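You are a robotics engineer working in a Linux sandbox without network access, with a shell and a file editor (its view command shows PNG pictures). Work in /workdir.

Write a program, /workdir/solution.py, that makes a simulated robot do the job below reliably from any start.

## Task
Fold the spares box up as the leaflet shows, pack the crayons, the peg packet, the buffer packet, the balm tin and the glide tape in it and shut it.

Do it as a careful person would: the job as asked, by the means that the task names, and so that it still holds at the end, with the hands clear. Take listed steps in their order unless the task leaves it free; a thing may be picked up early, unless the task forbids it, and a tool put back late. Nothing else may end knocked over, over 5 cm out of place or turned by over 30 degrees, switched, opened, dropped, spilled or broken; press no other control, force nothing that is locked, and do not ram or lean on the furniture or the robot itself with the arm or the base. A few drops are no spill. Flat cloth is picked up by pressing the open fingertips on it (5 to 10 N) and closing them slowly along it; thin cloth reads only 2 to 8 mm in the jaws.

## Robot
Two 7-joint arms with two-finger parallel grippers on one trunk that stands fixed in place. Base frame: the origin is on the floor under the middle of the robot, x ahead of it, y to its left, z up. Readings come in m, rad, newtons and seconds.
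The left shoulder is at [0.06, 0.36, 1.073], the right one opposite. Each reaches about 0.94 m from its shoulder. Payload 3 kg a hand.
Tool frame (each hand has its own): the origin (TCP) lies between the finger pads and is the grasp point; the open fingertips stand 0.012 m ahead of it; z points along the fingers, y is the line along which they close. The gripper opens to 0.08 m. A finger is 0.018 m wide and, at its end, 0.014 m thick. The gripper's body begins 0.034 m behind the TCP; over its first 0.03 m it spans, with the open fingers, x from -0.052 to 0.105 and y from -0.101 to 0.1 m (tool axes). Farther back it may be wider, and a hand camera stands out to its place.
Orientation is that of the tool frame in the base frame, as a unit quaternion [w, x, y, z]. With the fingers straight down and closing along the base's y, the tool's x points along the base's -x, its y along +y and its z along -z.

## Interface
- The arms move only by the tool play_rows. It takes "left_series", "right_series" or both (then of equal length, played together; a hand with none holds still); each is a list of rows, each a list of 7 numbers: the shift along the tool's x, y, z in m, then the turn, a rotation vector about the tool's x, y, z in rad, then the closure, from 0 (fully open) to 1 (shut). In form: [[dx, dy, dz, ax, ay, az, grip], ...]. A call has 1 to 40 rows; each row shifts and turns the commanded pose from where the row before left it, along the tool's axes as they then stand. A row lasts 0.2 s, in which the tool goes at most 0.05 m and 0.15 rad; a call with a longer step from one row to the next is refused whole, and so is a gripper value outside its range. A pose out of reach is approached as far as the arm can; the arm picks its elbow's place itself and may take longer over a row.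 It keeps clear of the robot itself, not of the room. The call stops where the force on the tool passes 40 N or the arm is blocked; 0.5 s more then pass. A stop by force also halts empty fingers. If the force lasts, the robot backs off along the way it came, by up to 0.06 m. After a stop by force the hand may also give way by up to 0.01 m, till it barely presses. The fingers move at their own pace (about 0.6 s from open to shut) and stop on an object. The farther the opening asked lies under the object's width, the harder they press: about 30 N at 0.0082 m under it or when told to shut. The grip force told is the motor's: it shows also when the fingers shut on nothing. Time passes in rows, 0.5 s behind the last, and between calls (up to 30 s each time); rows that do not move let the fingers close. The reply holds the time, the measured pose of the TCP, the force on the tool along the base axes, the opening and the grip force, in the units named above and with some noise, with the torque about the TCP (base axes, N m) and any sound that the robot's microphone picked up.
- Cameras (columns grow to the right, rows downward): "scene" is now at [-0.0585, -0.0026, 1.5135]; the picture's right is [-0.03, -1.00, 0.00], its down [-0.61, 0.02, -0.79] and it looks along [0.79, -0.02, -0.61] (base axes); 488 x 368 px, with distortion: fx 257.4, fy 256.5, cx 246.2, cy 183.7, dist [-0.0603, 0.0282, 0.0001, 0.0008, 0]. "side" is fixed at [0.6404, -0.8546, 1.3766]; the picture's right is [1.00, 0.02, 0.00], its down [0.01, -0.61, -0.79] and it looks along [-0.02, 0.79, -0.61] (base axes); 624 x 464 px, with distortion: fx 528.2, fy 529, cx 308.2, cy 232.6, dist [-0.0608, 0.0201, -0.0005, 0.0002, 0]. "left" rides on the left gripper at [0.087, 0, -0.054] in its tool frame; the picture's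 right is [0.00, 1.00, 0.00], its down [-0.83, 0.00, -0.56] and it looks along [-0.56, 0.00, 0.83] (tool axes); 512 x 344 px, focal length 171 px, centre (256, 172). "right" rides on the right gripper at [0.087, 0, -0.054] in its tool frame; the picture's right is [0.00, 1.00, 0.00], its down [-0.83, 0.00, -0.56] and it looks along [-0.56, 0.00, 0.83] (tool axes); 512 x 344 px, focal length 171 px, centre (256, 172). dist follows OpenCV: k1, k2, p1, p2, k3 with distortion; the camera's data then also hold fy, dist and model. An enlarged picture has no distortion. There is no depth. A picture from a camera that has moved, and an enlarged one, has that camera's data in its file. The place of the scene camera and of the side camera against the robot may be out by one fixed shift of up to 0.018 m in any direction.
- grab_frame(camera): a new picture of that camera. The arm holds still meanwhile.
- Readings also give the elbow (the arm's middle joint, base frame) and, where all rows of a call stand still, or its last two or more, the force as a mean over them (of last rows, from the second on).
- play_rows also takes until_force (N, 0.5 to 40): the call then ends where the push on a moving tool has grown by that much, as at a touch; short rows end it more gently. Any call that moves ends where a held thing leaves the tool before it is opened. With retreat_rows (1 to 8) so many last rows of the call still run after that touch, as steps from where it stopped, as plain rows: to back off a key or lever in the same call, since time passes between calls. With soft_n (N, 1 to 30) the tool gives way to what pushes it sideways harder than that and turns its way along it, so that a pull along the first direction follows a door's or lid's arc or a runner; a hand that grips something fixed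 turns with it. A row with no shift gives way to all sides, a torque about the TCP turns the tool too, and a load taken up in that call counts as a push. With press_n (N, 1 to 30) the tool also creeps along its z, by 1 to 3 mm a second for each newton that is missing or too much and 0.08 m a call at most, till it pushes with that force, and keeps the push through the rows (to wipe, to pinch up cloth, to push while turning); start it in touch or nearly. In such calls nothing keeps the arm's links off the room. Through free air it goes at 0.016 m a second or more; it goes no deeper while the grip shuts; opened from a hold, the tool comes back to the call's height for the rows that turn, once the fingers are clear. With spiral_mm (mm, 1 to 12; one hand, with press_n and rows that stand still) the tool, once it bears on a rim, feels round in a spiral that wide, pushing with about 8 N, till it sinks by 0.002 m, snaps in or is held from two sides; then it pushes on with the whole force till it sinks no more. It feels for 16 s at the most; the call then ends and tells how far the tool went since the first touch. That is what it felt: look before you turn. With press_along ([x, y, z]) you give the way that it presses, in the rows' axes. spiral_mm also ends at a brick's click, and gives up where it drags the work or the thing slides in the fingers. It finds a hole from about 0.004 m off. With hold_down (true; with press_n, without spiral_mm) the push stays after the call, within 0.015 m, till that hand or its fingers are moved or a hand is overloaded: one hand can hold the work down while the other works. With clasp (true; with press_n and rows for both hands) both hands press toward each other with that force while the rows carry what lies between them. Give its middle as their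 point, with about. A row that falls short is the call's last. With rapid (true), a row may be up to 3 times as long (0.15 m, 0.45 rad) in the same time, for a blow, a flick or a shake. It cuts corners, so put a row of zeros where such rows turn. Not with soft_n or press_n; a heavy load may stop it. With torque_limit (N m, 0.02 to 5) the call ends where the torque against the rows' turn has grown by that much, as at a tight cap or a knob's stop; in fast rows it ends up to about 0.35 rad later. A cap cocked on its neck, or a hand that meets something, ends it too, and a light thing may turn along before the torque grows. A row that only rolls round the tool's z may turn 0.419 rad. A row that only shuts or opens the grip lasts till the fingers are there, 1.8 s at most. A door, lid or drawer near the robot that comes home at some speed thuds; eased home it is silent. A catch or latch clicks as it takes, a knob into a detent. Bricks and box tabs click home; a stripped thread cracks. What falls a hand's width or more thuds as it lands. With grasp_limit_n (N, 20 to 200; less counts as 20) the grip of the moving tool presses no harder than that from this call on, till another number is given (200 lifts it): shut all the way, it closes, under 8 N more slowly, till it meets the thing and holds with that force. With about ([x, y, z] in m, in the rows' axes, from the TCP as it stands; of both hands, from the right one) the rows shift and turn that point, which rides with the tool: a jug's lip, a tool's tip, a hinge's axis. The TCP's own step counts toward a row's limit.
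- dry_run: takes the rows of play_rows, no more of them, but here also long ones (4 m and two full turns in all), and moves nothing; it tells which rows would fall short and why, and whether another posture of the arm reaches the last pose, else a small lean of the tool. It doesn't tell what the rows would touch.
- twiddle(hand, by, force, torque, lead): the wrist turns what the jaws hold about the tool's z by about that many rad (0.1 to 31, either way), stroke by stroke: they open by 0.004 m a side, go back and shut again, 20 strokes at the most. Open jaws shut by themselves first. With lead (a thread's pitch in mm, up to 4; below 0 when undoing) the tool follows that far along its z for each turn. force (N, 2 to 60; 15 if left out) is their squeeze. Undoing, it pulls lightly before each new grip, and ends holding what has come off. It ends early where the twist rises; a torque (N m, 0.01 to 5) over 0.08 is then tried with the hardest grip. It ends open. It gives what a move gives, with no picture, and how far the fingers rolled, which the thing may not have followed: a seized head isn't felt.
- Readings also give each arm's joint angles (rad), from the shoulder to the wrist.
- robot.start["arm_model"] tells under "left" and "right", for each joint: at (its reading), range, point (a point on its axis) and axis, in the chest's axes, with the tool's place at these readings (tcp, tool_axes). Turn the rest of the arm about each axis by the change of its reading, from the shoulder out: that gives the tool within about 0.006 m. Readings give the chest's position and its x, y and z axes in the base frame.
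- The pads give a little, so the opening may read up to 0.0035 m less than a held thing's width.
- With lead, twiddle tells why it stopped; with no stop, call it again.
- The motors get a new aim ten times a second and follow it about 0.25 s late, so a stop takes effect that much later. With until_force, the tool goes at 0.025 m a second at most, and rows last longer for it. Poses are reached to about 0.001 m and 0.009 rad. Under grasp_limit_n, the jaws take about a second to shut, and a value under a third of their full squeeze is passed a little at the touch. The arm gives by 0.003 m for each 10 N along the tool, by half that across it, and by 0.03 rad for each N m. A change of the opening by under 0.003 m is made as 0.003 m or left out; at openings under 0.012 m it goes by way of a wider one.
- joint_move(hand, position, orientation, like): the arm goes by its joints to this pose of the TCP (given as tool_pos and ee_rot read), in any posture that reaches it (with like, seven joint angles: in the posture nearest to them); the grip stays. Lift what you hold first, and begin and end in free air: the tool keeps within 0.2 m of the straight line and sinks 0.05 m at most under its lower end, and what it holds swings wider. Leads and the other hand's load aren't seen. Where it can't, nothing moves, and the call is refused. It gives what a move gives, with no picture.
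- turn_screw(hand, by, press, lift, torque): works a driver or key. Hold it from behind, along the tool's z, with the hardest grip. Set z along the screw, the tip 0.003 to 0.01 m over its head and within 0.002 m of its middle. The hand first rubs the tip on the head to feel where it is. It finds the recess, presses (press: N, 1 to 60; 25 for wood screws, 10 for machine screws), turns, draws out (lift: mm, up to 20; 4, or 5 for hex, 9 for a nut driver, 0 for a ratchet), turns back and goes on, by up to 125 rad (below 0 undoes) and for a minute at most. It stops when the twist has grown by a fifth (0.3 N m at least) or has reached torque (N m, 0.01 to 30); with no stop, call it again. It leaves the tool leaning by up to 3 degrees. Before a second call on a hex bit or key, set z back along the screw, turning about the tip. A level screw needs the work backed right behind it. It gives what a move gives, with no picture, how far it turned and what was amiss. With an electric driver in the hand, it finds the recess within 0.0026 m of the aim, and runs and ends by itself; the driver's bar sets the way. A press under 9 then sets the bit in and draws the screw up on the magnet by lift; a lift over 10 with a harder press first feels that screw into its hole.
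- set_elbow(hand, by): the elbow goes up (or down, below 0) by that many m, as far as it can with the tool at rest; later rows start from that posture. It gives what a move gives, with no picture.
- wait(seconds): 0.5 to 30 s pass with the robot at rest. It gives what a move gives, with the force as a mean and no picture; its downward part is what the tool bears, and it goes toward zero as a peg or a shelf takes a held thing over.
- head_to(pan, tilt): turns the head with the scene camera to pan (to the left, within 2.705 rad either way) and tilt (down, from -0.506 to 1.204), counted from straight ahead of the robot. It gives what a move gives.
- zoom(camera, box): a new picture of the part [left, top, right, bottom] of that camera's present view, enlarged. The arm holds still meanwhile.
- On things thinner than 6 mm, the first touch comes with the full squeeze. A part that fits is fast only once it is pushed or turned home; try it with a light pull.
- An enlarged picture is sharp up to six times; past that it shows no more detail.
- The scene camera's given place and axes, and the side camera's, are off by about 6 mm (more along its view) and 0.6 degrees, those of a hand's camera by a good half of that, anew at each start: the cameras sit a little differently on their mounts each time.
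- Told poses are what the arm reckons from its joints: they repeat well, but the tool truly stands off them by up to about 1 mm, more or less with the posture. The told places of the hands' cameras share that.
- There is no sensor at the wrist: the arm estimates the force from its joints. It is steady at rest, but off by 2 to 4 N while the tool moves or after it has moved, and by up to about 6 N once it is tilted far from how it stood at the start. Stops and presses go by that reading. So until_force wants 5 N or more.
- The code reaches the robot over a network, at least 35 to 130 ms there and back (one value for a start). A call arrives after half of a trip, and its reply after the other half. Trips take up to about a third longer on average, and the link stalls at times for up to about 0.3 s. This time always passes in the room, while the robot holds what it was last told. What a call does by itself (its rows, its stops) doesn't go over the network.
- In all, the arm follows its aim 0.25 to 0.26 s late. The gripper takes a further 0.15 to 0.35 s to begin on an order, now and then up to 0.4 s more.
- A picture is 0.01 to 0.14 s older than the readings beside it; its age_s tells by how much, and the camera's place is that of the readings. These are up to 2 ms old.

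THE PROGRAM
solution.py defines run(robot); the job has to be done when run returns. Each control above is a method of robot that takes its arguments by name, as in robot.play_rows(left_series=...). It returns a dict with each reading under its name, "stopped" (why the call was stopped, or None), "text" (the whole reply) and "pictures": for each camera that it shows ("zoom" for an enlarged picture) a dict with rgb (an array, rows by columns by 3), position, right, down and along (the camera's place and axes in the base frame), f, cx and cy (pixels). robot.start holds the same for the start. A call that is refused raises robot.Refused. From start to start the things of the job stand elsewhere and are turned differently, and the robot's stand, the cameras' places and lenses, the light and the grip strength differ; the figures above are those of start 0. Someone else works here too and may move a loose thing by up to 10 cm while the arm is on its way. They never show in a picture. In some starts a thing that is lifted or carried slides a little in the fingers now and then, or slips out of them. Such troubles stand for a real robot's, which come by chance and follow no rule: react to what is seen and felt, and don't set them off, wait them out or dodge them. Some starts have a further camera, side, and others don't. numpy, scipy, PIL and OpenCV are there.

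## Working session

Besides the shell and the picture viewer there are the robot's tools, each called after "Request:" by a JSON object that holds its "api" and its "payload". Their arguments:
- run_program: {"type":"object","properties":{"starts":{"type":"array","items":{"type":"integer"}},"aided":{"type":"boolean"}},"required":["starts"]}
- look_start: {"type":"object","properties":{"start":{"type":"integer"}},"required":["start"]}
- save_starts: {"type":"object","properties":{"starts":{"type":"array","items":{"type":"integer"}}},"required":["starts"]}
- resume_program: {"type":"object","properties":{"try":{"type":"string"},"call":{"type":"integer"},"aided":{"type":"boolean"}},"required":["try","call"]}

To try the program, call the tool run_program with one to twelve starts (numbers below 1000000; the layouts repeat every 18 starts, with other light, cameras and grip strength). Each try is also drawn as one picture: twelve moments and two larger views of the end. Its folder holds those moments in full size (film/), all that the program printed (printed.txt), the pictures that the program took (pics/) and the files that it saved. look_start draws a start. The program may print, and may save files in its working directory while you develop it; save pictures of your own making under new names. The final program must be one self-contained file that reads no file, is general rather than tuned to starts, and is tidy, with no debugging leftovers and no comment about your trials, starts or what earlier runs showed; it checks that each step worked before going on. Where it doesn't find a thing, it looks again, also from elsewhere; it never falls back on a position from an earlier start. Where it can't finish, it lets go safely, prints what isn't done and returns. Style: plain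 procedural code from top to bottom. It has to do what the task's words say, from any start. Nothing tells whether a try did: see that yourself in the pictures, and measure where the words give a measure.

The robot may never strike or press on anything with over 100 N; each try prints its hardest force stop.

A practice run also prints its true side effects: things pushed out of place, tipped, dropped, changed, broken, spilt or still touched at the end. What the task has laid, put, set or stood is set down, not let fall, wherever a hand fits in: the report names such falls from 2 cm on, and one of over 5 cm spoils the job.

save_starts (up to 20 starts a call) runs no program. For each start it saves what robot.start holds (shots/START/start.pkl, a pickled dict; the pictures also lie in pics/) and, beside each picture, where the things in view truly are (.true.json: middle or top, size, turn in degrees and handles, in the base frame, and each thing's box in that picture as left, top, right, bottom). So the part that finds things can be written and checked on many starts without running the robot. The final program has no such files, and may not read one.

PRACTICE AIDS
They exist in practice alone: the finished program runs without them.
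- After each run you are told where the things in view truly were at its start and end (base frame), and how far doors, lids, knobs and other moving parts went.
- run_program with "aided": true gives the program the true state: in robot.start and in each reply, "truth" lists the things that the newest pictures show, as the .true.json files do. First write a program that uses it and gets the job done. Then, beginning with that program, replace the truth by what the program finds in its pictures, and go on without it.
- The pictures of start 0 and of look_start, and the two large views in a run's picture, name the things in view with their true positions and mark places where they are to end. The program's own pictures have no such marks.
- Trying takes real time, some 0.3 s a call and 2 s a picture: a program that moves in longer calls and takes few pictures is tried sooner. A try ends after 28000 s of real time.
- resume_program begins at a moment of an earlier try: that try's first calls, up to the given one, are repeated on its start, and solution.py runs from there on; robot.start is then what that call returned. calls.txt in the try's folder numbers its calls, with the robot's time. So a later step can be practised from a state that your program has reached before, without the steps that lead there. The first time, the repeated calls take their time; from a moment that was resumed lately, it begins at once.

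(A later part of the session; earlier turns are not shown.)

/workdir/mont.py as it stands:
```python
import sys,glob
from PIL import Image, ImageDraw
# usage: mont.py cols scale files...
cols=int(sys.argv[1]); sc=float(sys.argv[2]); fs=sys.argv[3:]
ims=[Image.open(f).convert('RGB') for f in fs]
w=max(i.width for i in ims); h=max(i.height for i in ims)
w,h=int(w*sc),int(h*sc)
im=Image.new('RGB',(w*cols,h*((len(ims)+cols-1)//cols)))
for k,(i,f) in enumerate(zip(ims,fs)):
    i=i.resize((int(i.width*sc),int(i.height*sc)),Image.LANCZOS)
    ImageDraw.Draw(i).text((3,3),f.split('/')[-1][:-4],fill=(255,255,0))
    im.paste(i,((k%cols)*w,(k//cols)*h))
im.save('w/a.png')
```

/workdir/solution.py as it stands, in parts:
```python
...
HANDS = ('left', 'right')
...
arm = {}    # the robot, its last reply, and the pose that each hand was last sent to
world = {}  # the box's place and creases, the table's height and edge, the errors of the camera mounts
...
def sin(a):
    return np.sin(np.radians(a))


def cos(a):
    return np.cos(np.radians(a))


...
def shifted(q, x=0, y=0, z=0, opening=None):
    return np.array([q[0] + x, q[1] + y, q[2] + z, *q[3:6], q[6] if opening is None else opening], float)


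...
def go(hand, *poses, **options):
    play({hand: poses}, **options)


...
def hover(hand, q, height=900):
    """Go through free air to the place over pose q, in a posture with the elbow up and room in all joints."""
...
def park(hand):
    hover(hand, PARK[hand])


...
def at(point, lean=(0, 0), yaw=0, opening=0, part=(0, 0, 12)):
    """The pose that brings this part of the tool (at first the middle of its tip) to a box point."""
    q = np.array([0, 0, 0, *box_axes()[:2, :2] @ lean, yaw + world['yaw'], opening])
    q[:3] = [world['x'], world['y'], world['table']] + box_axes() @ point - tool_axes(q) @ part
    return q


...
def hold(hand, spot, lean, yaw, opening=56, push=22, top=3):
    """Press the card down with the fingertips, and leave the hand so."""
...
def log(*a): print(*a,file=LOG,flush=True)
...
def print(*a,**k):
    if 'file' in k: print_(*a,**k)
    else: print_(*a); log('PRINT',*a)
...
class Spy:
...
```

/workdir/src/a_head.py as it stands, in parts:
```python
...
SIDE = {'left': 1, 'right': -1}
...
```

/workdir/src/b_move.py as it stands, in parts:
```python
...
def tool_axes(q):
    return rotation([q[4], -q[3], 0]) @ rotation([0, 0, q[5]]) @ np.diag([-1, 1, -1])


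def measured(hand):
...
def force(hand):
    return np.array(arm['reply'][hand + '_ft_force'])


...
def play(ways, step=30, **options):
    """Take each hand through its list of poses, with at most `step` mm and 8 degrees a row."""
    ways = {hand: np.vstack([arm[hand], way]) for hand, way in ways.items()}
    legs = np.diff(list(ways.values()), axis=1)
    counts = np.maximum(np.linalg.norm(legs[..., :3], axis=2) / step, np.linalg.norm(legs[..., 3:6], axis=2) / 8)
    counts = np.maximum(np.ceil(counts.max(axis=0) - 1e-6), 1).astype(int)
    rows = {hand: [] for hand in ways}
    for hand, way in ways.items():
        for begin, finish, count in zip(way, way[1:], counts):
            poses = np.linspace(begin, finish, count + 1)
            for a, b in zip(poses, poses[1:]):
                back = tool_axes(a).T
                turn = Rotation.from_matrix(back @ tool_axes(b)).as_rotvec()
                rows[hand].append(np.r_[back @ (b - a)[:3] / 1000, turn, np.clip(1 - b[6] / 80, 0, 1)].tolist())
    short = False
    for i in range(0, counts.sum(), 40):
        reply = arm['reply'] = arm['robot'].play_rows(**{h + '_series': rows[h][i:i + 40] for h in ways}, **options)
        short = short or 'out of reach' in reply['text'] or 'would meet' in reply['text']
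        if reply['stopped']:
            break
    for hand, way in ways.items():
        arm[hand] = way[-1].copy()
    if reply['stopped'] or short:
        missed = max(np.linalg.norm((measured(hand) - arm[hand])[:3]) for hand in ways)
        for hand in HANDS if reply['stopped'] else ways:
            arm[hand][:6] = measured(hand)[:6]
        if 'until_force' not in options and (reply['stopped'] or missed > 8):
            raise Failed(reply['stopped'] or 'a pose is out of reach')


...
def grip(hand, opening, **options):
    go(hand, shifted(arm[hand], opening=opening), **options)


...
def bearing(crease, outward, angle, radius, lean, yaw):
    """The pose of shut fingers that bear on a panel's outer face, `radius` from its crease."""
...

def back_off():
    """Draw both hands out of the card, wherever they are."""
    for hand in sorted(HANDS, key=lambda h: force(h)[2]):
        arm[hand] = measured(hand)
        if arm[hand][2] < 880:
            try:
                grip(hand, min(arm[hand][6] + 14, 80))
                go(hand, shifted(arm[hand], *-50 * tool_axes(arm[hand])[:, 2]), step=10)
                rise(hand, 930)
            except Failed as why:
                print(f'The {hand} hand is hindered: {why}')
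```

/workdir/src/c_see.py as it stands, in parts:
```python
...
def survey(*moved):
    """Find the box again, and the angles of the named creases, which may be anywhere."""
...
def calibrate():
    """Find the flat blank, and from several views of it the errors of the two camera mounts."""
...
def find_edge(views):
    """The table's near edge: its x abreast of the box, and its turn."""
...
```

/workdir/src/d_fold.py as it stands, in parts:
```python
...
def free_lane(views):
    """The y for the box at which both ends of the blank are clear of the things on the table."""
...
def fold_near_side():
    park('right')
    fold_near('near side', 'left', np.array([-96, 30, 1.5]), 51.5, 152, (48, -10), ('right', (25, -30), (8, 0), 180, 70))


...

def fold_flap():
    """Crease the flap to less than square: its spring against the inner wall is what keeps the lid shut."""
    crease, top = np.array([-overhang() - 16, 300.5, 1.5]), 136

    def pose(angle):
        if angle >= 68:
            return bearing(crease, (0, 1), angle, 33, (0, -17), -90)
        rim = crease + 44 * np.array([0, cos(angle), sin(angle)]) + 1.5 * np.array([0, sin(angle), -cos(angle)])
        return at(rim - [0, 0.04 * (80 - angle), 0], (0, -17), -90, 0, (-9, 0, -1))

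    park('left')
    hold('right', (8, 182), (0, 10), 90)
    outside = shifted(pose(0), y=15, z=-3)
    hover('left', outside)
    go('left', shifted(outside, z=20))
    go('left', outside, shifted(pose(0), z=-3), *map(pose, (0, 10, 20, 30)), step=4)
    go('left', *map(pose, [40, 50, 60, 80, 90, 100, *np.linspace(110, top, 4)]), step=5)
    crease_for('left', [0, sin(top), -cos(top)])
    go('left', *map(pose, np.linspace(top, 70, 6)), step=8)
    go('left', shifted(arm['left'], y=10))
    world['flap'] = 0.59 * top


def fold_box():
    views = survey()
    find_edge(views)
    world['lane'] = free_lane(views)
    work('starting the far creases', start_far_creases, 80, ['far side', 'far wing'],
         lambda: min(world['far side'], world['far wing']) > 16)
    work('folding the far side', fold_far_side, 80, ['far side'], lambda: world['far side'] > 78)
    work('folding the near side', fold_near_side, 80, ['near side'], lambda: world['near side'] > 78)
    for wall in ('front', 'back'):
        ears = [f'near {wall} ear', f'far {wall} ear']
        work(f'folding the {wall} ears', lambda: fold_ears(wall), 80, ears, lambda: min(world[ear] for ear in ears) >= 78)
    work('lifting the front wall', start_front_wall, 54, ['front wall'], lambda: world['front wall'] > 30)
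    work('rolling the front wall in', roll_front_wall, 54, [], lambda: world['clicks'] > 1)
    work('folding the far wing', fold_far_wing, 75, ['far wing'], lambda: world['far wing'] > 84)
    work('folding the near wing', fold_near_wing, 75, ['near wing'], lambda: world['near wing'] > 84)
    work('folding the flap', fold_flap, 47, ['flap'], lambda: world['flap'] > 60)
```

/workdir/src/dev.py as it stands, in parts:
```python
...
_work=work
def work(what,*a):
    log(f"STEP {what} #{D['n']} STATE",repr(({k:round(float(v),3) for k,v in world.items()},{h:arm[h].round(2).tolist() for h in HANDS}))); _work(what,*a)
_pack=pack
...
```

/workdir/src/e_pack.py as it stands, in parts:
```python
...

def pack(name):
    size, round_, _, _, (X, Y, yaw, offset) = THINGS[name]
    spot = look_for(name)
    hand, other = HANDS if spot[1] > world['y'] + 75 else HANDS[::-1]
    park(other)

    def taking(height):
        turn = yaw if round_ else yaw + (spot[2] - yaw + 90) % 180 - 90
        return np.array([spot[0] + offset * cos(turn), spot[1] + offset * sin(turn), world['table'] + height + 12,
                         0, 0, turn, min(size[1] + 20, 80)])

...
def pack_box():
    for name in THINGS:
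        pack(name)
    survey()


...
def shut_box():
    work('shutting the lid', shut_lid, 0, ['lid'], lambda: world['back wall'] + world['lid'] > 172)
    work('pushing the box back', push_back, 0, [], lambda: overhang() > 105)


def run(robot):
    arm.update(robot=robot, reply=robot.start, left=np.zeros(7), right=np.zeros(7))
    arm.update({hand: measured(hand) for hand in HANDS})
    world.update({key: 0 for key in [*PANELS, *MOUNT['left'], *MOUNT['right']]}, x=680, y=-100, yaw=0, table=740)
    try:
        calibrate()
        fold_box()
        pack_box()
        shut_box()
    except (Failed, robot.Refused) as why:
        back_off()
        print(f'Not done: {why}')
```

```bash
cd /workdir && for r in 031 032 033 034; do d=runs/${r}_start2; echo == $d; sed -n '/^def run/,$p' $d/solution.py | cut -c1-220; done; grep -A1 -E "roll 1[57]5|down|squeeze" runs/03[23]_start2/log.txt | grep -v '^--' | sed -e 's/.*log.txt.//' -e 's/sN=.*\[\[/[/' | paste - - | cut -c1-170; cat runs/034_start2/log.txt | sed -e 's/sN=.*\[\[/[/' | cut -c1-170 | head -40
```

```text
== runs/031_start2
def run(robot):
    init(robot,(0,90),119); frame(583.5,-124.5,1.0); log(S['left'],S['right'])
    h='left'; lean=(0,-10)
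    go(h,low([0,87,130],lean,-90,80),low([0,87,60],lean,-90,80),v=30,quiet=True); look('left')
    for z in (52,48,44,40,37):
        go(h,low([0,87,z],lean,-90,80),v=3,tag=f'z{z}'); ang(*A)
        if force(h)[2]>18: break
    look('left')
    roll()
    park('right'); look('side',[150,150,450,370]); ang()
== runs/032_start2
def run(robot):
    init(robot,(-90,0),139); frame(584,-124.5,1.0); log(S['left'],S['right']); rep(HANDS)
    h='right'; S[h][6]=16
    def Q(dz,w,dy=0): q=q0.copy(); q[2]+=dz; q[6]=w; q[1]+=dy; return q
    q0=S[h].copy()
    for dz,w,dy in ((-2,13,-1.5),(-4,10,-3),(-6,10,-3),(-8,10,-3),(-10,10,-3),(-12,10,-3)):
        go(h,Q(dz,w,dy),Q(dz,w,dy),Q(dz,w,dy),v=3,tag=f'{dz} {w}'); ang(*N)
        if 'click' in S['r']['text']: break
    go(h,wid(S[h],30),wid(S[h],30),wid(S[h],30)); ang(*N); look('right')
== runs/033_start2
def run(robot):
    init(robot,(-90,0),145); frame(584,-126,1.0); log(S['left'],S['right']); rep(HANDS)
    h='right'; S[h][6]=10
    def Q(dz,w,dy=0): q=q0.copy(); q[2]+=dz; q[6]=w; q[1]+=dy; return q
    q0=S[h].copy()
    for dz,w,dy in ((-4,10,0),(-6,10,0),(-8,10,0),(-10,10,0),(-10,6,0),(-10,0,0)):
        go(h,Q(dz,w,dy),Q(dz,w,dy),Q(dz,w,dy),v=3,tag=f'{dz} {w}'); ang(*N); log(measured(h)[2]-752)
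        if 'click' in S['r']['text']: break
    go(h,up(S[h],8)); go(h,wid(S[h],30),wid(S[h],30),wid(S[h],30)); ang(*N); look('right')
== runs/034_start2
def run(robot):
    init(robot,(-90,0),142); frame(584,-126,1.0); log(S['left'],S['right']); rep(HANDS)
    h='right'; S[h][6]=4
    def Q(dz,w,dy=0): q=q0.copy(); q[2]+=dz; q[6]=w; q[1]+=dy; return q
    q0=S[h].copy()
    for dz,w,dy in ((-3,4,0),(-6,4,0),(-9,4,0),(-12,4,0),(-15,4,0),(-15,9,0),(-15,11,0)):
        go(h,Q(dz,w,dy),Q(dz,w,dy),Q(dz,w,dy),v=3,tag=f'{dz} {w}'); ang(*N); log(round(measured(h)[2]-752,1),S['r']['right_gripper_force'])
        if 'click' in S['r']['text']: break
    go(h,up(S[h],8)); go(h,wid(S[h],30),wid(S[h],30),wid(S[h],30)); ang(*N); look('right')
[583.8   -36.7   801.3     0.82  -10.462 -89.023  80.   ] [ 584.5   -210.7    770.7      0.002   -0.229    0.917    0.   ]
#142  L e[0. 0. 0.] F[0. 1. 1.] R e[0. 0. 0.] F[-0.  4.  3.] w9.2
#143 -3 4 R e[0.5 0.  3. ] F[-6.  2. 13.] w9.2
    h1=90.0 h2=69.6 h3=110.5 [0.584, -0.127, 0.741], 1.0, 0]
18.7 16.7
#144 -6 4 R e[0.5 0.1 6. ] F[-6.  1. 19.] w9.2
    h1=90.1 h2=69.7 h3=110.3 [0.584, -0.127, 0.741], 1.0, 0]
18.7 17.4
#145 -9 4 R e[1.1 0.4 7.6] F[-6.  0. 21.] w9.2
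    h1=90.2 h2=71.2 h3=108.9 [0.584, -0.127, 0.741], 1.0, 0]
17.3 17.2
#146 -12 4 R e[1.5 0.3 7.3] F[-2.  1. 20.] w9.2
    h1=90.0 h2=73.0 h3=107.2 [0.584, -0.127, 0.742], 1.0, 0]
14.0 17.6
#147 -15 4 R e[1.4 0.5 7. ] F[-2.  2. 20.] w9.2
    h1=90.0 h2=74.2 h3=106.1 [0.584, -0.127, 0.742], 1.0, 0]
10.7 17.5
#148 -15 9 R e[1.3 0.  6.9] F[0. 2. 2.]
    h1=90.0 h2=74.0 h3=106.3 [0.584, -0.128, 0.742], 1.0, 0]
10.6 38.8
#149 -15 11 R e[1.2 0.  6.9] F[-0.  2.  2.]
    h1=89.7 h2=73.0 h3=105.9 [0.584, -0.128, 0.741], 1.0, 0]
10.6 0.1
#150  R e[ 1.2  0.  -1.1] F[0. 2. 2.]
#151  R e[ 0.6  0.  -1.2] F[1. 1. 2.]
    h1=89.7 h2=73.0 h3=105.9 [0.584, -0.128, 0.741], 1.0, 0]
```

```bash
cd /workdir && for r in 031 032; do echo == $r; sed -e 's/sN=.*\[\[/[/' -e 's/  */ /g' runs/${r}_start2/log.txt | tr '\n' ' ' | sed 's/#/\n#/g' | cut -c1-190 | tail -16; echo; done
```

```text
== 031
#125 z40 L e[ 1.5 -0.4 6.7] F[-4. 3. 15.] w78.5  [0.583, -0.125, 0.741], 1.0, 0] 
#126 z37 L e[ 2. -0.9 9. ] F[-4. 4. 19.] w78.1  [0.583, -0.125, 0.741], 1.0, 0] 
#129 roll 85 R e[-0.6 0.1 0.7] F[ 0. -0. 0.]  h1=82.6 h2=2.9 h3=2.2 sF=85.2 eNf=88.9 eFf=88.6 [[0.584, -0.125, 0.742], 1.0, 1] 
#130 roll 110 R e[-0.7 -0.2 1.3] F[ 0. -4. 2.]  h1=90.5 h2=10.4 h3=8.4 sF=85.2 eNf=90.1 eFf=90.4 [[0.584, -0.125, 0.743], 1.0, 1] 
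#131 roll 135 R e[-0.5 -1. 1. ] F[ 1. -4. 4.]  h1=90.6 h2=31.9 h3=12.8 sF=85.2 eNf=91.5 eFf=91.7 [[0.584, -0.125, 0.743], 1.0, 1] 
#132 roll 155 R e[-0.3 -1.2 1.8] F[ 1. -4. 4.]  h1=90.7 h2=51.1 h3=12.4 sF=85.2 eNf=94.1 eFf=93.7 [[0.584, -0.125, 0.742], 1.0, 0] 
#133 roll 175 R e[-0.6 -0.3 3.2] F[ 0. -3. 7.]  h1=90.7 h2=70.7 h3=12.5 [0.584, -0.125, 0.741], 1.0, 0] 
#134 down 42 R e[ 0.3 -1.1 5.3] F[-2. -5. 12.]  h1=90.8 h2=75.0 h3=20.2 [0.584, -0.124, 0.741], 1.0, 0] 
#135 down 30 R e[0. 1. 3.7] F[ 0. -1. 10.]  h1=90.6 h2=72.1 h3=54.7 [0.584, -0.124, 0.741], 1.0, 0] 
#136 down 18 R e[0.3 0.4 2.4] F[-1. -0. 8.]  h1=89.7 h2=71.9 h3=73.0 [0.584, -0.124, 0.741], 1.0, 0] 
#137 squeeze 28 R e[0.1 0.6 2.1] F[-0. 0. 2.] stopped in row 3 (right hand): the held thing left the tool; the commanded pose is now the measured one  h1=89.2 h2=71.9 h3=80.6 [0.584, -0.124,
#138 squeeze 22 R e[0.5 0.2 1. ] F[-0. 2. 2.] stopped in row 4 (right hand): the held thing left the tool; the commanded pose is now the measured one  h1=89.0 h2=75.8 h3=86.8 [0.585, -0.124,
#139 squeeze 16 R e[0.3 0.6 0.6] F[-0. 5. 5.]  h1=88.9 h2=77.5 h3=91.4 [0.584, -0.124, 0.741], 1.0, 0] 
#140 squeeze 12 R e[0.2 0.3 0.9] F[0. 5. 5.] w14.1  h1=89.5 h2=72.5 h3=99.3 [0.584, -0.126, 0.741], 1.0, 0] 
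#141 squeeze 8 R e[ 0. -0.8 0.8] F[-2. 3. 5.] w9.9  h1=89.9 h2=69.4 h3=109.3 [0.584, -0.127, 0.741], 1.0, 0] 
#142 squeeze 4 R e[-0.3 0.3 0.6] F[-0. 4. 3.] w9.2  h1=90.0 h2=69.5 h3=110.5 [0.584, -0.127, 0.742], 1.0, 0]  eNf=87.8 eFf=87.6 eNb=93.7 eFb=95.4 h1=67.9 h2=43.7 h3=66.8 h4=2.4 h5=2.5 [[0.58

== 032
[583.8 -36.6 801.8 0.82 -10.462 -89.023 80. ] [ 585.1 -204.3 770.7 0.111 0.345 1.146 16.7 ] 
#139 L e[0. 0. 0.] F[0. 1. 2.] R e[0. 0. 0.] F[-0. 5. 5.] 
#140 -2 13 R e[-0.1 0.5 1.9] F[-1. 6. 9.] w15.3  h1=89.2 h2=74.8 h3=95.7 [0.584, -0.125, 0.741], 1.0, 0] 
#141 -4 10 R e[ 0.2 -0.4 1.4] F[-0. 4. 8.] w11.2  h1=89.7 h2=69.8 h3=107.1 [0.584, -0.125, 0.741], 1.0, 0] 
#142 -6 10 R e[ 0.4 -0.7 1.7] F[-0. 2. 8.] w11.3  h1=89.7 h2=69.8 h3=107.2 [0.584, -0.126, 0.741], 1.0, 0] 
#143 -8 10 R e[ 0.6 -0.5 1.8] F[0. 1. 8.] w11.3  h1=89.7 h2=69.7 h3=107.4 [0.584, -0.126, 0.741], 1.0, 0] 
#144 -10 10 R e[ 0.3 -0.9 1.5] F[1. 1. 8.] w11.2  h1=89.8 h2=69.7 h3=107.6 [0.584, -0.126, 0.741], 1.0, 0] 
#145 -12 10 R e[ 0.3 -0.9 3.5] F[-1. 0. 12.] w11.2  h1=89.8 h2=69.7 h3=107.6 [0.584, -0.126, 0.741], 1.0, 0] 
#146 R e[-0.1 -0.8 4.2] F[0. 2. 3.]  h1=87.6 h2=63.8 h3=90.9 [0.584, -0.134, 0.742], 1.0, 0] 
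```

```bash
cd /workdir && cat > R <<'E'
#!/usr/bin/env python3
# R run step-pattern truth|vis 'code'  : build a solution that resumes at that STEP
import sys,re,subprocess,textwrap
run,pat,mode=sys.argv[1:4]; code=sys.argv[4] if len(sys.argv)>4 else sys.stdin.read()
l=[l for l in open(f'/workdir/runs/{run}/log.txt') if l.startswith('STEP') and re.search(pat,l.split('STATE')[0])][0]
n=int(re.search(r'#(\d+)',l)[1]); st=l.split('STATE')[1].strip()
subprocess.run(['/workdir/B',mode])
open('/workdir/solution.py','a').write(f'''
def mark(what): log(f"STEP {{what}} #{{D['n']}} STATE",repr(({{k:round(float(v),3) for k,v in world.items()}},{{h:arm[h].round(2).tolist() for h in HANDS}})))
def dev_run():
{textwrap.indent(textwrap.dedent(code).strip(),'    ')}
def run(robot):
    w,a={st}
    D['n']={n}; world.update(w); arm.update({{h:np.array(a[h]) for h in a}},robot=Spy(robot),reply=robot.start)
    for t in robot.start.get('truth',[]): D['T'][t['name']]=(D['n'],t)
    try: dev_run()
    except Failed as e: log('FAILED',e)
''')
print(run,n)
E
chmod +x R
./R 058_start2 rolling truth <<'E'
def pushing(angle, height, radius):
    point = [0, -86.5 - radius * cos(angle) - 1.5 * sin(angle), height + radius * sin(angle) - 1.5 * cos(angle)]
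    return at(point, (0, 12), 0, 34, (0, 31, 12))
def astride(height, lean=0, opening=34):
    return at([0, -88.5, height], (0, lean), 0, opening, (0, -opening / 2, 12))
park('right')
hold('left', (0, 85), (0, -10), -90, 80, push=19, top=49)
outside = shifted(pushing(35, 1.5, 92), y=-20)
hover('right', outside)
go('right', shifted(outside, z=60), outside, step=30, grasp_limit_n=200)
go('right', *[pushing(a, 1.5, 92) for a in (40, 55, 70, 85)], step=8)
mark('up')
go('right', *[pushing(a, 53, 42) for a in (100, 110, 125, 135, 145, 155, 165, 175)], step=6)
go('right', astride(42, 10), astride(30, 5), astride(18), astride(13), step=3)
mark('astride')
for opening in (28,22,16,10,4,0):
    go('right', *[astride(13, 0, opening)] * 3, until_force=40)
    log(arm['reply']['right_gripper_force'])
for lean in (3,6,0,6,0):
    go('right', *[astride(13, lean, 0)] * 2, until_force=40)
mark('squeezed')
E
```

```text
058_start2 271
```

Request:
{"api": "resume_program", "payload": {"try": "058_start2", "call": 271, "aided": true}}

```text
start 2: the program ran to its end; ended at 614 s after 23 calls; force stops 1, the hardest at 40 N; side effects: spares box front is still touched; spares box inner is still touched; spares box right back ear is still touched; spares box left back ear is still touched; picture: runs/059_start2/film.png
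truly, at the start (base frame, m): spares box middle [0.697, -0.125, 0.741], turned 2.0 degrees; crayons middle [0.639, 0.299, 0.749], turned 6.0 degrees; spares box inside top [0.697, -0.123, 0.743], turned 2.0 degrees; peg packet middle [0.811, 0.279, 0.75], turned -116.0 degrees; buffer packet middle [0.607, -0.393, 0.749], turned -69.0 degrees; balm tin middle [0.718, -0.372, 0.75], turned -72.0 degrees; glide tape middle [0.816, -0.428, 0.749], turned -102.0 degrees; spares box lid flap middle [0.688, 0.197, 0.741], turned to 0.0 degrees (shut 90.0, open 0.0); spares box lid middle [0.691, 0.094, 0.741], turned to 0.0 degrees (shut 90.0, open 0.0); spares box left lid wing middle [0.579, 0.094, 0.741], turned to 0.0 degrees (shut 90.0, open 0.0); spares box right lid wing middle [0.802, 0.101, 0.741], turned to 0.0 degrees (shut 90.0, open 0.0); spares box left front ear middle [0.578, -0.241, 0.741], turned to -0.0 degrees (shut 90.0, open 0.0); spares box back wall middle [0.694, -0.013, 0.741], turned to -0.0 degrees (shut 90.0, open 0.0); spares box left back ear middle [0.572, -0.017, 0.741], turned to 0.0 degrees (shut 90.0, open 0.0); spares box right back ear middle [0.816, -0.01, 0.741], turned to 0.0 degrees (shut 90.0, open 0.0); spares box inner wall middle [0.702, -0.294, 0.741], turned to -0.0 degrees (shut 90.0, open 0.0)
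truly, at the end (base frame, m): spares box middle [0.574, -0.124, 0.741], turned 0.0 degrees; crayons middle [0.639, 0.299, 0.749], turned 6.0 degrees; spares box inside top [0.574, -0.122, 0.743], turned 0.0 degrees; peg packet middle [0.811, 0.279, 0.75], turned -116.0 degrees; buffer packet middle [0.607, -0.393, 0.749], turned -69.0 degrees; balm tin middle [0.718, -0.372, 0.75], turned -72.0 degrees; glide tape middle [0.816, -0.428, 0.749], turned -102.0 degrees; spares box front wall middle [0.574, -0.211, 0.767], turned to 89.7 degrees (shut 90.0, open 0.0); spares box inner wall middle [0.574, -0.204, 0.769], turned to 102.3 degrees (shut 90.0, open 0.0); spares box wall top middle [0.574, -0.207, 0.793], turned to 78.1 degrees (shut 90.0, open 0.0); spares box back wall middle [0.574, -0.012, 0.742], turned to 0.0 degrees (shut 90.0, open 0.0); spares box right front ear middle [0.641, -0.207, 0.767], turned to 89.6 degrees (shut 90.0, open 0.0); spares box left front ear middle [0.507, -0.207, 0.766], turned to 89.6 degrees (shut 90.0, open 0.0); spares box left back ear middle [0.506, -0.036, 0.766], turned to 80.7 degrees (shut 90.0, open 0.0); spares box right back ear middle [0.642, -0.036, 0.767], turned to 80.8 degrees (shut 90.0, open 0.0); spares box right side middle [0.67, -0.124, 0.767], turned to 90.3 degrees (shut 90.0, open 0.0)
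truly, parts that move: spares box lid flap turns from 90 (shut) to 0 (open) degrees: 0 at the start, 0 to 0 on the way, 0 at the end; spares box lid turns from 90 (shut) to 0 (open) degrees: 0 at the start, 0 to 1.8 on the way, -0 at the end; spares box left lid wing turns from 90 (shut) to 0 (open) degrees: 0 at the start, 0 to 0 on the way, 0 at the end; spares box right lid wing turns from 90 (shut) to 0 (open) degrees: 0 at the start, 0 to 47.3 on the way, 21.4 at the end; spares box left front ear turns from 90 (shut) to 0 (open) degrees: -0 at the start, -41.4 to 146 on the way, 89.6 at the end; spares box back wall turns from 90 (shut) to 0 (open) degrees: -0 at the start, -0.3 to 1.3 on the way, 0 at the end; spares box left back ear turns from 90 (shut) to 0 (open) degrees: 0 at the start, -39.1 to 146.1 on the way, 80.7 at the end; spares box right back ear turns from 90 (shut) to 0 (open) degrees: 0 at the start, -33.5 to 146.1 on the way, 80.8 at the end
```

```bash
cd /workdir; ./N 059_start2 280 300 200
```

```text
.#280 R z46.7 w34.2 q[-2 24 4 132 26 25 -22] F [-0 2 18] [0 1 4] 
.#281 R z86.9 w34.0 q[6 19 5 133 23 28 -10] F [0 4 18] [-1 -2 1] h32 h23 h182 eNf89 eFf89
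STEP up #281
.#282 R z54.9 w33.7 q[10 25 7 130 23 23 -6] F [1 2 17] [-1 -5 9] h272 h311 h190
.#283 R z16.2 w34.7 q[20 31 -2 127 2 22 17] F [0 3 17] [-2 -0 9] h347 h298 eNb84 sF90
STEP astride #283
.#284 R z16.1 w27.3 q[20 31 -1 127 3 22 16] F [0 3 17] [0 2 7] h356
3.0
.#285 R z15.6 w23.7 q[19 31 -1 127 3 21 15] F [0 3 18] [2 2 5] h362
9.6
.#286 R z15.9 w20.3 q[18 31 0 128 3 21 14] F [0 2 18] [-1 3 8] h376 h288
21.6
.#287 R z16.7 w16.5 q[18 31 -1 128 3 21 14] F [0 2 17] [-1 6 8] h391 h277
25.8
.#288 R z16.9 w9.2 q[19 31 -2 128 2 21 15] F [1 2 18] [1 5 8] h3110 h270 eFb84
26.4
.#289 R z16.9 w9.1 q[19 31 -2 128 2 21 15] F [1 2 18] [1 9 7] 
38.5
.#290 R z16.8 w9.2 q[16 31 1 128 4 20 12] F [1 1 18] [2 11 7] 
.#291 R z16.4 w9.9 q[12 31 4 129 7 19 9] F [0 2 18] [-0 12 8] eNb82
.#292 R z16.1 w9.2 q[19 31 -2 128 3 21 15] F [-0 2 18] [-1 8 6] 
.#293 R z16.3 w9.9 q[12 31 4 129 7 19 8] F [-0 2 18] [-1 10 7] eFb81
.#294 R z15.9 w9.2 q[19 31 -2 128 2 21 15] F [-1 2 19] [-2 4 8] h3102 h278
STEP squeezed #294
```

```bash
cd /workdir && ./R 059_start2 astride truth <<'E'
def astride(height, lean=0, gap=34, opening=None):
    q = at([0, -88.5, height], (0, lean), 0, gap, (0, -gap / 2, 12))
    return shifted(q, opening=opening)
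for opening in (28,22,16):
    go('right', *[astride(11, 0, opening)] * 3, until_force=40, grasp_limit_n=20)
for k in range(5):
    gap = max(measured('right')[6] - 4, 9.5)
    go('right', astride(11, 0, gap, 0), astride(14, 7, gap, 0), astride(11, 0, gap, 0), until_force=40)
    log(arm['reply']['right_gripper_force'])
    if measured('right')[6] < 9.8: break
mark('squeezed')
go('right', astride(11, 6, 9.5, 0), astride(11, 0, 9.5, 0), until_force=40)
for h in (8,5,2,-1,-4):
    go('right', astride(h, 0, 9.5, 0), step=2, until_force=25)
    if 'click' in arm['reply']['text'] or force('right')[2] > 30: break
E
```

```text
059_start2 283
```

Request:
{"api": "resume_program", "payload": {"try": "059_start2", "call": 283, "aided": true}}

```text
start 2: the program ran to its end; ended at 618 s after 12 calls; force stops 0; side effects: spares box front is still touched; spares box inner is still touched; spares box right back ear is still touched; spares box left back ear is still touched; picture: runs/060_start2/film.png
truly, at the start (base frame, m): spares box middle [0.697, -0.125, 0.741], turned 2.0 degrees; crayons middle [0.639, 0.299, 0.749], turned 6.0 degrees; spares box inside top [0.697, -0.123, 0.743], turned 2.0 degrees; peg packet middle [0.811, 0.279, 0.75], turned -116.0 degrees; buffer packet middle [0.607, -0.393, 0.749], turned -69.0 degrees; balm tin middle [0.718, -0.372, 0.75], turned -72.0 degrees; glide tape middle [0.816, -0.428, 0.749], turned -102.0 degrees; spares box lid flap middle [0.688, 0.197, 0.741], turned to 0.0 degrees (shut 90.0, open 0.0); spares box lid middle [0.691, 0.094, 0.741], turned to 0.0 degrees (shut 90.0, open 0.0); spares box left lid wing middle [0.579, 0.094, 0.741], turned to 0.0 degrees (shut 90.0, open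 0.0); spares box right lid wing middle [0.802, 0.101, 0.741], turned to 0.0 degrees (shut 90.0, open 0.0); spares box left front ear middle [0.578, -0.241, 0.741], turned to -0.0 degrees (shut 90.0, open 0.0); spares box back wall middle [0.694, -0.013, 0.741], turned to -0.0 degrees (shut 90.0, open 0.0); spares box left back ear middle [0.572, -0.017, 0.741], turned to 0.0 degrees (shut 90.0, open 0.0); spares box right back ear middle [0.816, -0.01, 0.741], turned to 0.0 degrees (shut 90.0, open 0.0); spares box inner wall middle [0.702, -0.294, 0.741], turned to -0.0 degrees (shut 90.0, open 0.0)
truly, at the end (base frame, m): spares box middle [0.574, -0.122, 0.741], turned 0.0 degrees; crayons middle [0.639, 0.299, 0.749], turned 6.0 degrees; spares box inside top [0.574, -0.12, 0.743], turned 0.0 degrees; peg packet middle [0.811, 0.279, 0.75], turned -116.0 degrees; buffer packet middle [0.607, -0.393, 0.749], turned -69.0 degrees; balm tin middle [0.718, -0.372, 0.75], turned -72.0 degrees; glide tape middle [0.816, -0.428, 0.749], turned -102.0 degrees; spares box front wall middle [0.573, -0.208, 0.767], turned to 90.3 degrees (shut 90.0, open 0.0); spares box inner wall middle [0.574, -0.202, 0.768], turned to 100.4 degrees (shut 90.0, open 0.0); spares box wall top middle [0.573, -0.205, 0.793], turned to 80.0 degrees (shut 90.0, open 0.0); spares box back wall middle [0.574, -0.01, 0.741], turned to 0.0 degrees (shut 90.0, open 0.0); spares box right front ear middle [0.64, -0.205, 0.767], turned to 89.8 degrees (shut 90.0, open 0.0); spares box left front ear middle [0.507, -0.205, 0.766], turned to 89.8 degrees (shut 90.0, open 0.0); spares box left back ear middle [0.506, -0.035, 0.766], turned to 82.5 degrees (shut 90.0, open 0.0); spares box right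 back ear middle [0.642, -0.035, 0.767], turned to 82.0 degrees (shut 90.0, open 0.0); spares box right side middle [0.67, -0.122, 0.767], turned to 90.5 degrees (shut 90.0, open 0.0)
truly, parts that move: spares box lid flap turns from 90 (shut) to 0 (open) degrees: 0 at the start, 0 to 0 on the way, 0 at the end; spares box lid turns from 90 (shut) to 0 (open) degrees: 0 at the start, 0 to 0 on the way, -0 at the end; spares box left lid wing turns from 90 (shut) to 0 (open) degrees: 0 at the start, 0 to 0 on the way, 0 at the end; spares box right lid wing turns from 90 (shut) to 0 (open) degrees: 0 at the start, 0 to 21.4 on the way, 21.4 at the end; spares box left front ear turns from 90 (shut) to 0 (open) degrees: -0 at the start, -0 to 90.2 on the way, 89.8 at the end; spares box back wall turns from 90 (shut) to 0 (open) degrees: -0 at the start, -0 to 0.7 on the way, 0 at the end; spares box left back ear turns from 90 (shut) to 0 (open) degrees: 0 at the start, 0 to 86.6 on the way, 82.5 at the end; spares box right back ear turns from 90 (shut) to 0 (open) degrees: 0 at the start, 0 to 86.7 on the way, 82 at the end
```

```bash
cd /workdir && ./N 060_start2 280 300 200
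```

```text
.#284 R z14.4 w28.6 q[20 31 -1 127 3 21 16] F [0 3 17] [-0 2 8] h355 h190 h298 eFf90 eNf90 eNb84 eFb85 sF90
.#285 R z13.4 w24.5 q[19 32 -1 127 3 21 16] F [0 3 17] [1 1 6] h362
.#286 R z13.2 w22.4 q[18 31 -1 128 3 21 15] F [0 3 17] [0 5 5] h370 h291
.#287 R z14.2 w21.0 q[18 31 -1 128 3 21 15] F [-0 3 18] [-1 -0 8] h376 h288
18.1
.#288 R z14.5 w19.5 q[18 31 -1 128 3 21 14] F [-2 3 17] [-1 -1 8] h383 h282 eFb83
19.4
.#289 R z14.2 w17.5 q[19 31 -1 128 3 21 15] F [-1 3 18] [-4 2 8] h391 h277
16.6
.#290 R z14.0 w14.0 q[19 31 -1 128 3 21 15] F [-1 3 18] [-2 1 10] h3102 h271
17.6
.#291 R z13.7 w9.2 q[19 31 -2 128 3 21 15] F [1 2 17] [-3 0 6] h3110
18.9
STEP squeezed #291
.#292 R z13.4 w9.4 q[19 31 -2 128 3 21 15] F [-0 3 17] [-2 -0 6] h3104 h276
.#293 R z13.4 w9.2 q[19 31 -2 128 3 21 15] F [1 2 17] [-6 -1 14] 
.#294 R z13.3 w9.4 q[19 31 -2 128 3 21 15] F [1 2 17] [-7 -2 20] 
!#295 R z12.4 w9.4 q[19 31 -2 128 3 21 15] F [1 2 17] [-8 -2 24] h3100 h280 heard: click, click
```

```bash
cd /workdir && ./R 058_start2 'near side' truth <<'E'
park('right')
def pose(angle): return bearing(np.array([-96, 30, 1.5]), (-1, 0), angle, 40.5, (48, -10), 0)
outside = shifted(pose(-25), x=-40)
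hover('left', outside); go('left', outside, step=40)
hold('right', (25, -30), (8, 0), 180, 70)
go('left', pose(-25), *map(pose, np.linspace(-10, 71, 7)), step=6)
for a in (85,98,111,118,125,132,139,146,152):
    go('left', pose(a), step=6)
    if a==125: arm['robot'].grab_frame(camera='side'); arm['robot'].grab_frame(camera='scene')
E
```

```text
058_start2 110
```

Request:
{"api": "resume_program", "payload": {"try": "058_start2", "call": 110, "aided": true}}

```text
start 2: the program ran to its end; ended at 249 s after 21 calls; force stops 0; side effects: spares box is still touched; spares box left side is still touched; picture: runs/061_start2/film.png
truly, at the start (base frame, m): spares box middle [0.697, -0.125, 0.741], turned 2.0 degrees; crayons middle [0.639, 0.299, 0.749], turned 6.0 degrees; spares box inside top [0.697, -0.123, 0.743], turned 2.0 degrees; peg packet middle [0.811, 0.279, 0.75], turned -116.0 degrees; buffer packet middle [0.607, -0.393, 0.749], turned -69.0 degrees; balm tin middle [0.718, -0.372, 0.75], turned -72.0 degrees; glide tape middle [0.816, -0.428, 0.749], turned -102.0 degrees; spares box lid flap middle [0.688, 0.197, 0.741], turned to 0.0 degrees (shut 90.0, open 0.0); spares box lid middle [0.691, 0.094, 0.741], turned to 0.0 degrees (shut 90.0, open 0.0); spares box left lid wing middle [0.579, 0.094, 0.741], turned to 0.0 degrees (shut 90.0, open 0.0); spares box right lid wing middle [0.802, 0.101, 0.741], turned to 0.0 degrees (shut 90.0, open 0.0); spares box left front ear middle [0.578, -0.241, 0.741], turned to -0.0 degrees (shut 90.0, open 0.0); spares box back wall middle [0.694, -0.013, 0.741], turned to -0.0 degrees (shut 90.0, open 0.0); spares box left back ear middle [0.572, -0.017, 0.741], turned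 to 0.0 degrees (shut 90.0, open 0.0); spares box right back ear middle [0.816, -0.01, 0.741], turned to 0.0 degrees (shut 90.0, open 0.0); spares box inner wall middle [0.702, -0.294, 0.741], turned to -0.0 degrees (shut 90.0, open 0.0)
truly, at the end (base frame, m): spares box middle [0.604, -0.121, 0.741], turned 0.0 degrees; crayons middle [0.639, 0.299, 0.749], turned 6.0 degrees; spares box inside top [0.604, -0.119, 0.743], turned 0.0 degrees; peg packet middle [0.811, 0.279, 0.75], turned -116.0 degrees; buffer packet middle [0.607, -0.393, 0.749], turned -69.0 degrees; balm tin middle [0.718, -0.372, 0.75], turned -72.0 degrees; glide tape middle [0.816, -0.428, 0.749], turned -102.0 degrees; spares box left side middle [0.528, -0.121, 0.758], turned to 141.0 degrees (shut 90.0, open 0.0); spares box right side middle [0.702, -0.12, 0.767], turned to 87.9 degrees (shut 90.0, open 0.0); spares box front wall middle [0.605, -0.233, 0.742], turned to 0.0 degrees (shut 90.0, open 0.0); spares box left back ear middle [0.523, -0.01, 0.762], turned to -12.3 degrees (shut 90.0, open 0.0); spares box wall top middle [0.605, -0.262, 0.742], turned to 0.0 degrees (shut 90.0, open 0.0); spares box right front ear middle [0.71, -0.231, 0.767], turned to -14.5 degrees (shut 90.0, open 0.0); spares box back wall middle [0.604, -0.008, 0.741], turned to 0.0 degrees (shut 90.0, open 0.0); spares box left front ear middle [0.525, -0.233, 0.762], turned to -12.3 degrees (shut 90.0, open 0.0); spares box inner wall middle [0.606, -0.29, 0.742], turned to 0.0 degrees (shut 90.0, open 0.0)
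truly, parts that move: spares box lid flap turns from 90 (shut) to 0 (open) degrees: 0 at the start, 0 to 0 on the way, 0 at the end; spares box lid turns from 90 (shut) to 0 (open) degrees: 0 at the start, 0 to 1.8 on the way, -0 at the end; spares box left lid wing turns from 90 (shut) to 0 (open) degrees: 0 at the start, 0 to 0 on the way, 0 at the end; spares box right lid wing turns from 90 (shut) to 0 (open) degrees: 0 at the start, 0 to 47.3 on the way, 21.3 at the end; spares box left front ear turns from 90 (shut) to 0 (open) degrees: -0 at the start, -12.3 to -0 on the way, -12.3 at the end; spares box back wall turns from 90 (shut) to 0 (open) degrees: -0 at the start, -0.1 to 1.3 on the way, 0 at the end; spares box left back ear turns from 90 (shut) to 0 (open) degrees: 0 at the start, -12.3 to 0 on the way, -12.3 at the end; spares box right back ear turns from 90 (shut) to 0 (open) degrees: 0 at the start, -33.5 to 1.8 on the way, -16.4 at the end
```

```bash
cd /workdir && ./N 061_start2 118 300 200; ls runs/061_start2/pics | tail -6
```

```text
.#118 hold R z4.2 w69.7 q[6 40 13 117 -33 19 -136] F [-0 1 1] [-1 -2 24] 
.#119 hold R z4.2 w69.7 q[6 40 13 117 -33 19 -136] F [-0 1 1] [-1 0 24] 
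.#120 L z28.0 w0.0 q[105 63 -48 127 17 -17 69] F [-5 2 -2] [0 -1 24] sN68
.#121 L z31.8 w0.0 q[104 63 -48 126 16 -17 69] F [-4 2 0] [0 -1 24] sN82
.#122 L z32.8 w0.0 q[103 63 -48 125 16 -17 68] F [-4 1 2] [1 -1 24] sN95
.#123 L z31.1 w0.0 q[101 64 -48 123 15 -16 68] F [-3 4 -0] [0 -2 24] sN110
.#124 L z29.5 w0.0 q[100 64 -48 122 15 -16 68] F [-4 4 2] [0 -1 24] sN116
.#125 L z29.6 w0.0 q[99 64 -47 121 15 -16 68] F [-3 2 0] [1 -1 23] sN124
.#128 L z30.3 w0.0 q[98 64 -47 120 14 -16 67] F [-3 0 0] [1 -1 23] sN131
.#129 L z30.5 w0.0 q[97 64 -47 120 14 -16 67] F [-7 2 1] [2 -1 23] sN135
.#130 L z29.7 w0.0 q[96 64 -47 119 13 -16 67] F [-11 3 1] [4 -1 22] sN138 eNb-5 eNf-5
.#131 L z28.0 w0.0 q[96 64 -47 119 13 -16 67] F [-14 4 5] [4 -1 23] sN141 eNb-12 eNf-12
138_right.json
138_right.png
156_side.json
156_side.png
157_scene.json
157_scene.png
```

```bash
cd /workdir && python3 mont.py 2 0.9 runs/061_start2/pics/156_side.png runs/061_start2/pics/157_scene.png
```

```text
(no output)
```

View /workdir/w/a.png

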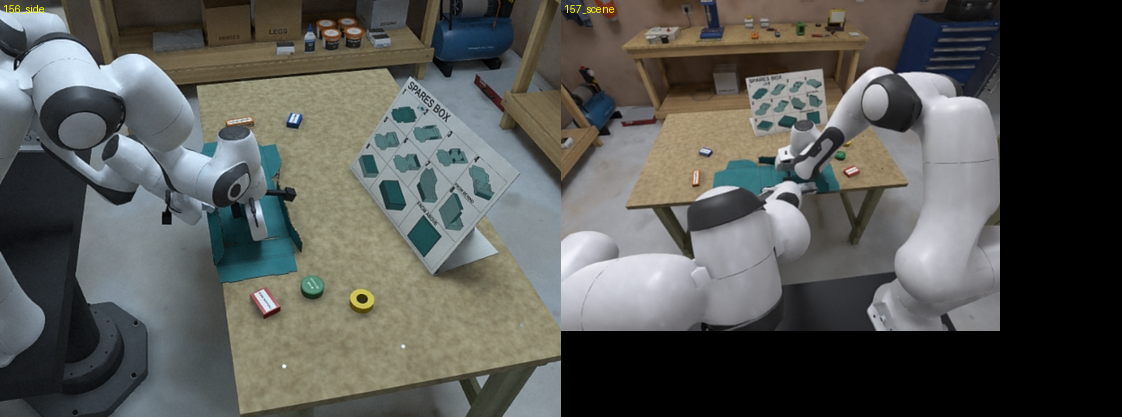

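```bash
cd /workdir && python3 - <<'E'
p='src/d_fold.py'; s=open(p).read()
a=s.index("    def astride("); b=s.index("def fold_flap")
s=s[:a]+'''    def astride(height, lean=0, gap=34, opening=None):
        return shifted(at([0, -88.5, height], (0, lean), 0, gap, (0, -gap / 2, 12)), opening=opening)

    park('right')
    hold('left', (0, 85), (0, -10), -90, 80, push=18, top=49)
    outside = shifted(pushing(35, 1.5, 92), y=-20)
    hover('right', outside)
    go('right', shifted(outside, z=60), outside, step=30, grasp_limit_n=24)
    go('right', *[pushing(a, 1.5, 92) for a in (40, 55, 70, 85)], step=8)
    go('right', *[pushing(a, 53, 42) for a in (100, 110, 125, 135, 145, 155, 165, 175)], step=6)
    go('right', astride(42, 10), astride(30, 5), astride(18), astride(12), step=3)
    for gap in (28, 22, 16):
        go('right', *[astride(11, 0, gap)] * 3, until_force=40)
    arm['clicks'] = 0
    for attempt in range(14):
        # Rocking the shut jaws walks the tabs over the floor; a push then seats them.
        gap = max(measured('right')[6] - 4, 9.5)
        go('right', astride(11, 0, gap, 0), astride(14, 7, gap, 0), astride(11, 0, gap, 0),
           until_force=40, grasp_limit_n=24 if attempt < 7 else 40)
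        if gap == 9.5 and measured('right')[6] < 10.2:
            for height in range(7, -8, -2):
                if arm['clicks'] < 2 and force('right')[2] < 28:
                    go('right', astride(height, 0, gap, 0), step=2, until_force=25)
        if arm['clicks'] > 1:
            break
    go('right', *[astride(12, 0, 9.5, 30)] * 4, until_force=40)
    go('right', astride(70, 0, 9.5, 30), step=10)
    if arm['clicks'] > 1:
        world.update({'front wall': 89.5, 'wall top': 81, 'inner wall': 98})


'''+s[b:]
s=s.replace("lambda: world['clicks'] > 1)","lambda: world['front wall'] > 85)")
s=s.replace("roll_front_wall, 54, [],","roll_front_wall, 54, ['front wall'],")
s=s.replace("""def fold_box():
    views = survey()
    find_edge(views)
    world['lane'] = free_lane(views)
""","""def fold_box():
""")
s=s.replace("('right', (25, -30), (8, 0), 180, 70))","('right', (30, -40), (4, 8), 180, 60, 18))")
open(p,'w').write(s)
p='src/e_pack.py'; s=open(p).read()
s=s.replace("""        calibrate()
""","""        calibrate()
        views = survey()
        find_edge(views)
        world['lane'] = free_lane(views)
""").replace("arm.update(robot=robot, reply=robot.start,","arm.update(robot=robot, reply=robot.start, clicks=0,")
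open(p,'w').write(s)
p='src/b_move.py'; s=open(p).read()
s=s.replace("""        short = short or""","""        arm['clicks'] += reply['text'].count('click')
        short = short or""")
a=s.index("def back_off")
s=s[:a]+'''def back_off():
    """Draw both hands out of the card, wherever they are."""
    arm.update({hand: measured(hand) for hand in HANDS})
    low = [hand for hand in HANDS if arm[hand][2] < 880]
    for hand in sorted(low, key=lambda h: force(h)[2]):
        grip(hand, min(arm[hand][6] + 14, 80), until_force=40)
        go(hand, shifted(arm[hand], *-55 * tool_axes(arm[hand])[:, 2]), step=10, until_force=30)
    for hand in sorted(low, key=lambda h: np.hypot(*arm[h][3:5])):
        go(hand, shifted(arm[hand], y=30 * SIDE[hand], z=930 - arm[hand][2]), until_force=30)


'''
open(p,'w').write(s)
p='src/dev.py'; s=open(p).read()
s=s.replace("""def work(what,*a):
""","""def skip(what):
    if 'from' in D and D['from'] in what: del D['from']
    return 'from' in D
def work(what,*a):
    if skip(what): return
""").replace("""def pack(name):
""","""def pack(name):
    if skip('pack '+name): return
""")
open(p,'w').write(s)
p='R'; s=open(p).read()
s=s.replace("n=int(re","if code=='rest': code=f\"D['from']={pat!r}\\nfold_box(); pack_box(); shut_box()\"\nn=int(re").replace("robot=Spy(robot),","robot=Spy(robot),clicks=0,")
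open(p,'w').write(s)
E
./R 058_start4 rolling truth rest
```

```text
058_start4 236
```

Request:
{"api": "resume_program", "payload": {"try": "058_start4", "call": 236, "aided": true}}

```text
start 4: the program ran to its end; ended at 836 s after 175 calls; force stops 3, the hardest at 46 N; side effects: none; picture: runs/062_start4/film.png
truly, at the start (base frame, m): spares box middle [0.715, -0.099, 0.741], turned 2.0 degrees; crayons middle [0.679, 0.3, 0.749], turned 12.0 degrees; spares box inside top [0.715, -0.097, 0.743], turned 2.0 degrees; peg packet middle [0.84, 0.289, 0.75], turned -74.0 degrees; buffer packet middle [0.594, -0.396, 0.749], turned -84.0 degrees; balm tin middle [0.715, -0.377, 0.75], turned -99.0 degrees; glide tape middle [0.896, -0.306, 0.749], turned -77.0 degrees; spares box left front ear middle [0.597, -0.215, 0.741], turned to -0.0 degrees (shut 90.0, open 0.0); spares box left lid wing middle [0.595, 0.12, 0.741], turned to 0.0 degrees (shut 90.0, open 0.0); spares box left side middle [0.593, -0.103, 0.741], turned to 0.0 degrees (shut 90.0, open 0.0); spares box lid flap middle [0.703, 0.223, 0.741], turned to 0.0 degrees (shut 90.0, open 0.0); spares box wall top middle [0.72, -0.24, 0.741], turned to -0.0 degrees (shut 90.0, open 0.0); spares box inner wall middle [0.721, -0.268, 0.741], turned to -0.0 degrees (shut 90.0, open 0.0); spares box front wall middle [0.719, -0.211, 0.741], turned to -0.0 degrees (shut 90.0, open 0.0); spares box lid middle [0.707, 0.121, 0.741], turned to 0.0 degrees (shut 90.0, open 0.0); spares box left back ear middle [0.589, 0.009, 0.741], turned to 0.0 degrees (shut 90.0, open 0.0)
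truly, at the end (base frame, m): spares box middle [0.568, -0.12, 0.742], turned 0.0 degrees; crayons middle [0.679, 0.3, 0.749], turned 12.0 degrees; spares box inside top [0.568, -0.119, 0.743], turned 0.0 degrees; peg packet middle [0.84, 0.289, 0.75], turned -74.0 degrees; buffer packet middle [0.594, -0.396, 0.749], turned -84.0 degrees; balm tin middle [0.715, -0.377, 0.75], turned -99.0 degrees; glide tape middle [0.896, -0.306, 0.749], turned -77.0 degrees; spares box wall top middle [0.568, -0.204, 0.793], turned to 80.2 degrees (shut 90.0, open 0.0); spares box right front ear middle [0.635, -0.204, 0.767], turned to 89.6 degrees (shut 90.0, open 0.0); spares box right lid wing middle [0.659, 0.102, 0.761], turned to 91.9 degrees (shut 90.0, open 0.0); spares box front wall middle [0.568, -0.207, 0.767], turned to 89.5 degrees (shut 90.0, open 0.0); spares box inner wall middle [0.568, -0.2, 0.769], turned to 98.9 degrees (shut 90.0, open 0.0); spares box lid middle [0.568, 0.099, 0.741], turned to 0.0 degrees (shut 90.0, open 0.0); spares box left front ear middle [0.5, -0.203, 0.767], turned to 89.6 degrees (shut 90.0, open 0.0); spares box lid flap middle [0.568, 0.202, 0.742], turned to 1.4 degrees (shut 90.0, open 0.0); spares box right side middle [0.664, -0.12, 0.767], turned to 90.1 degrees (shut 90.0, open 0.0)
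truly, parts that move: spares box left front ear turns from 90 (shut) to 0 (open) degrees: -0 at the start, -41 to 146.4 on the way, 89.6 at the end; spares box left lid wing turns from 90 (shut) to 0 (open) degrees: 0 at the start, 0 to 156.5 on the way, 93.3 at the end; spares box left side turns from 90 (shut) to 0 (open) degrees: 0 at the start, 0 to 149.8 on the way, 90.3 at the end; spares box lid flap turns from 90 (shut) to 0 (open) degrees: 0 at the start, 0 to 1.5 on the way, 1.4 at the end; spares box wall top turns from 90 (shut) to 0 (open) degrees: -0 at the start, -0.2 to 98.2 on the way, 80.2 at the end; spares box inner wall turns from 90 (shut) to 0 (open) degrees: -0 at the start, -0 to 109.3 on the way, 98.9 at the end; spares box front wall turns from 90 (shut) to 0 (open) degrees: -0 at the start, -0 to 90.5 on the way, 89.5 at the end; spares box lid turns from 90 (shut) to 0 (open) degrees: 0 at the start, 0 to 2 on the way, 0 at the end
Broke off while folding the flap: stopped in row 6 (left hand): the force on the tool passed its limit at 46 N (the readings are from after the stop); the commanded pose is now the measured one
Broke off while folding the flap: stopped in row 5 (left hand): the force on the tool passed its limit at 40 N (the readings are from after the stop); the commanded pose is now the measured one
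Broke off while folding the flap: stopped in row 5 (left hand): the force on the tool passed its limit at 40 N (the readings are from after the stop); the commanded pose is now the measured one
```

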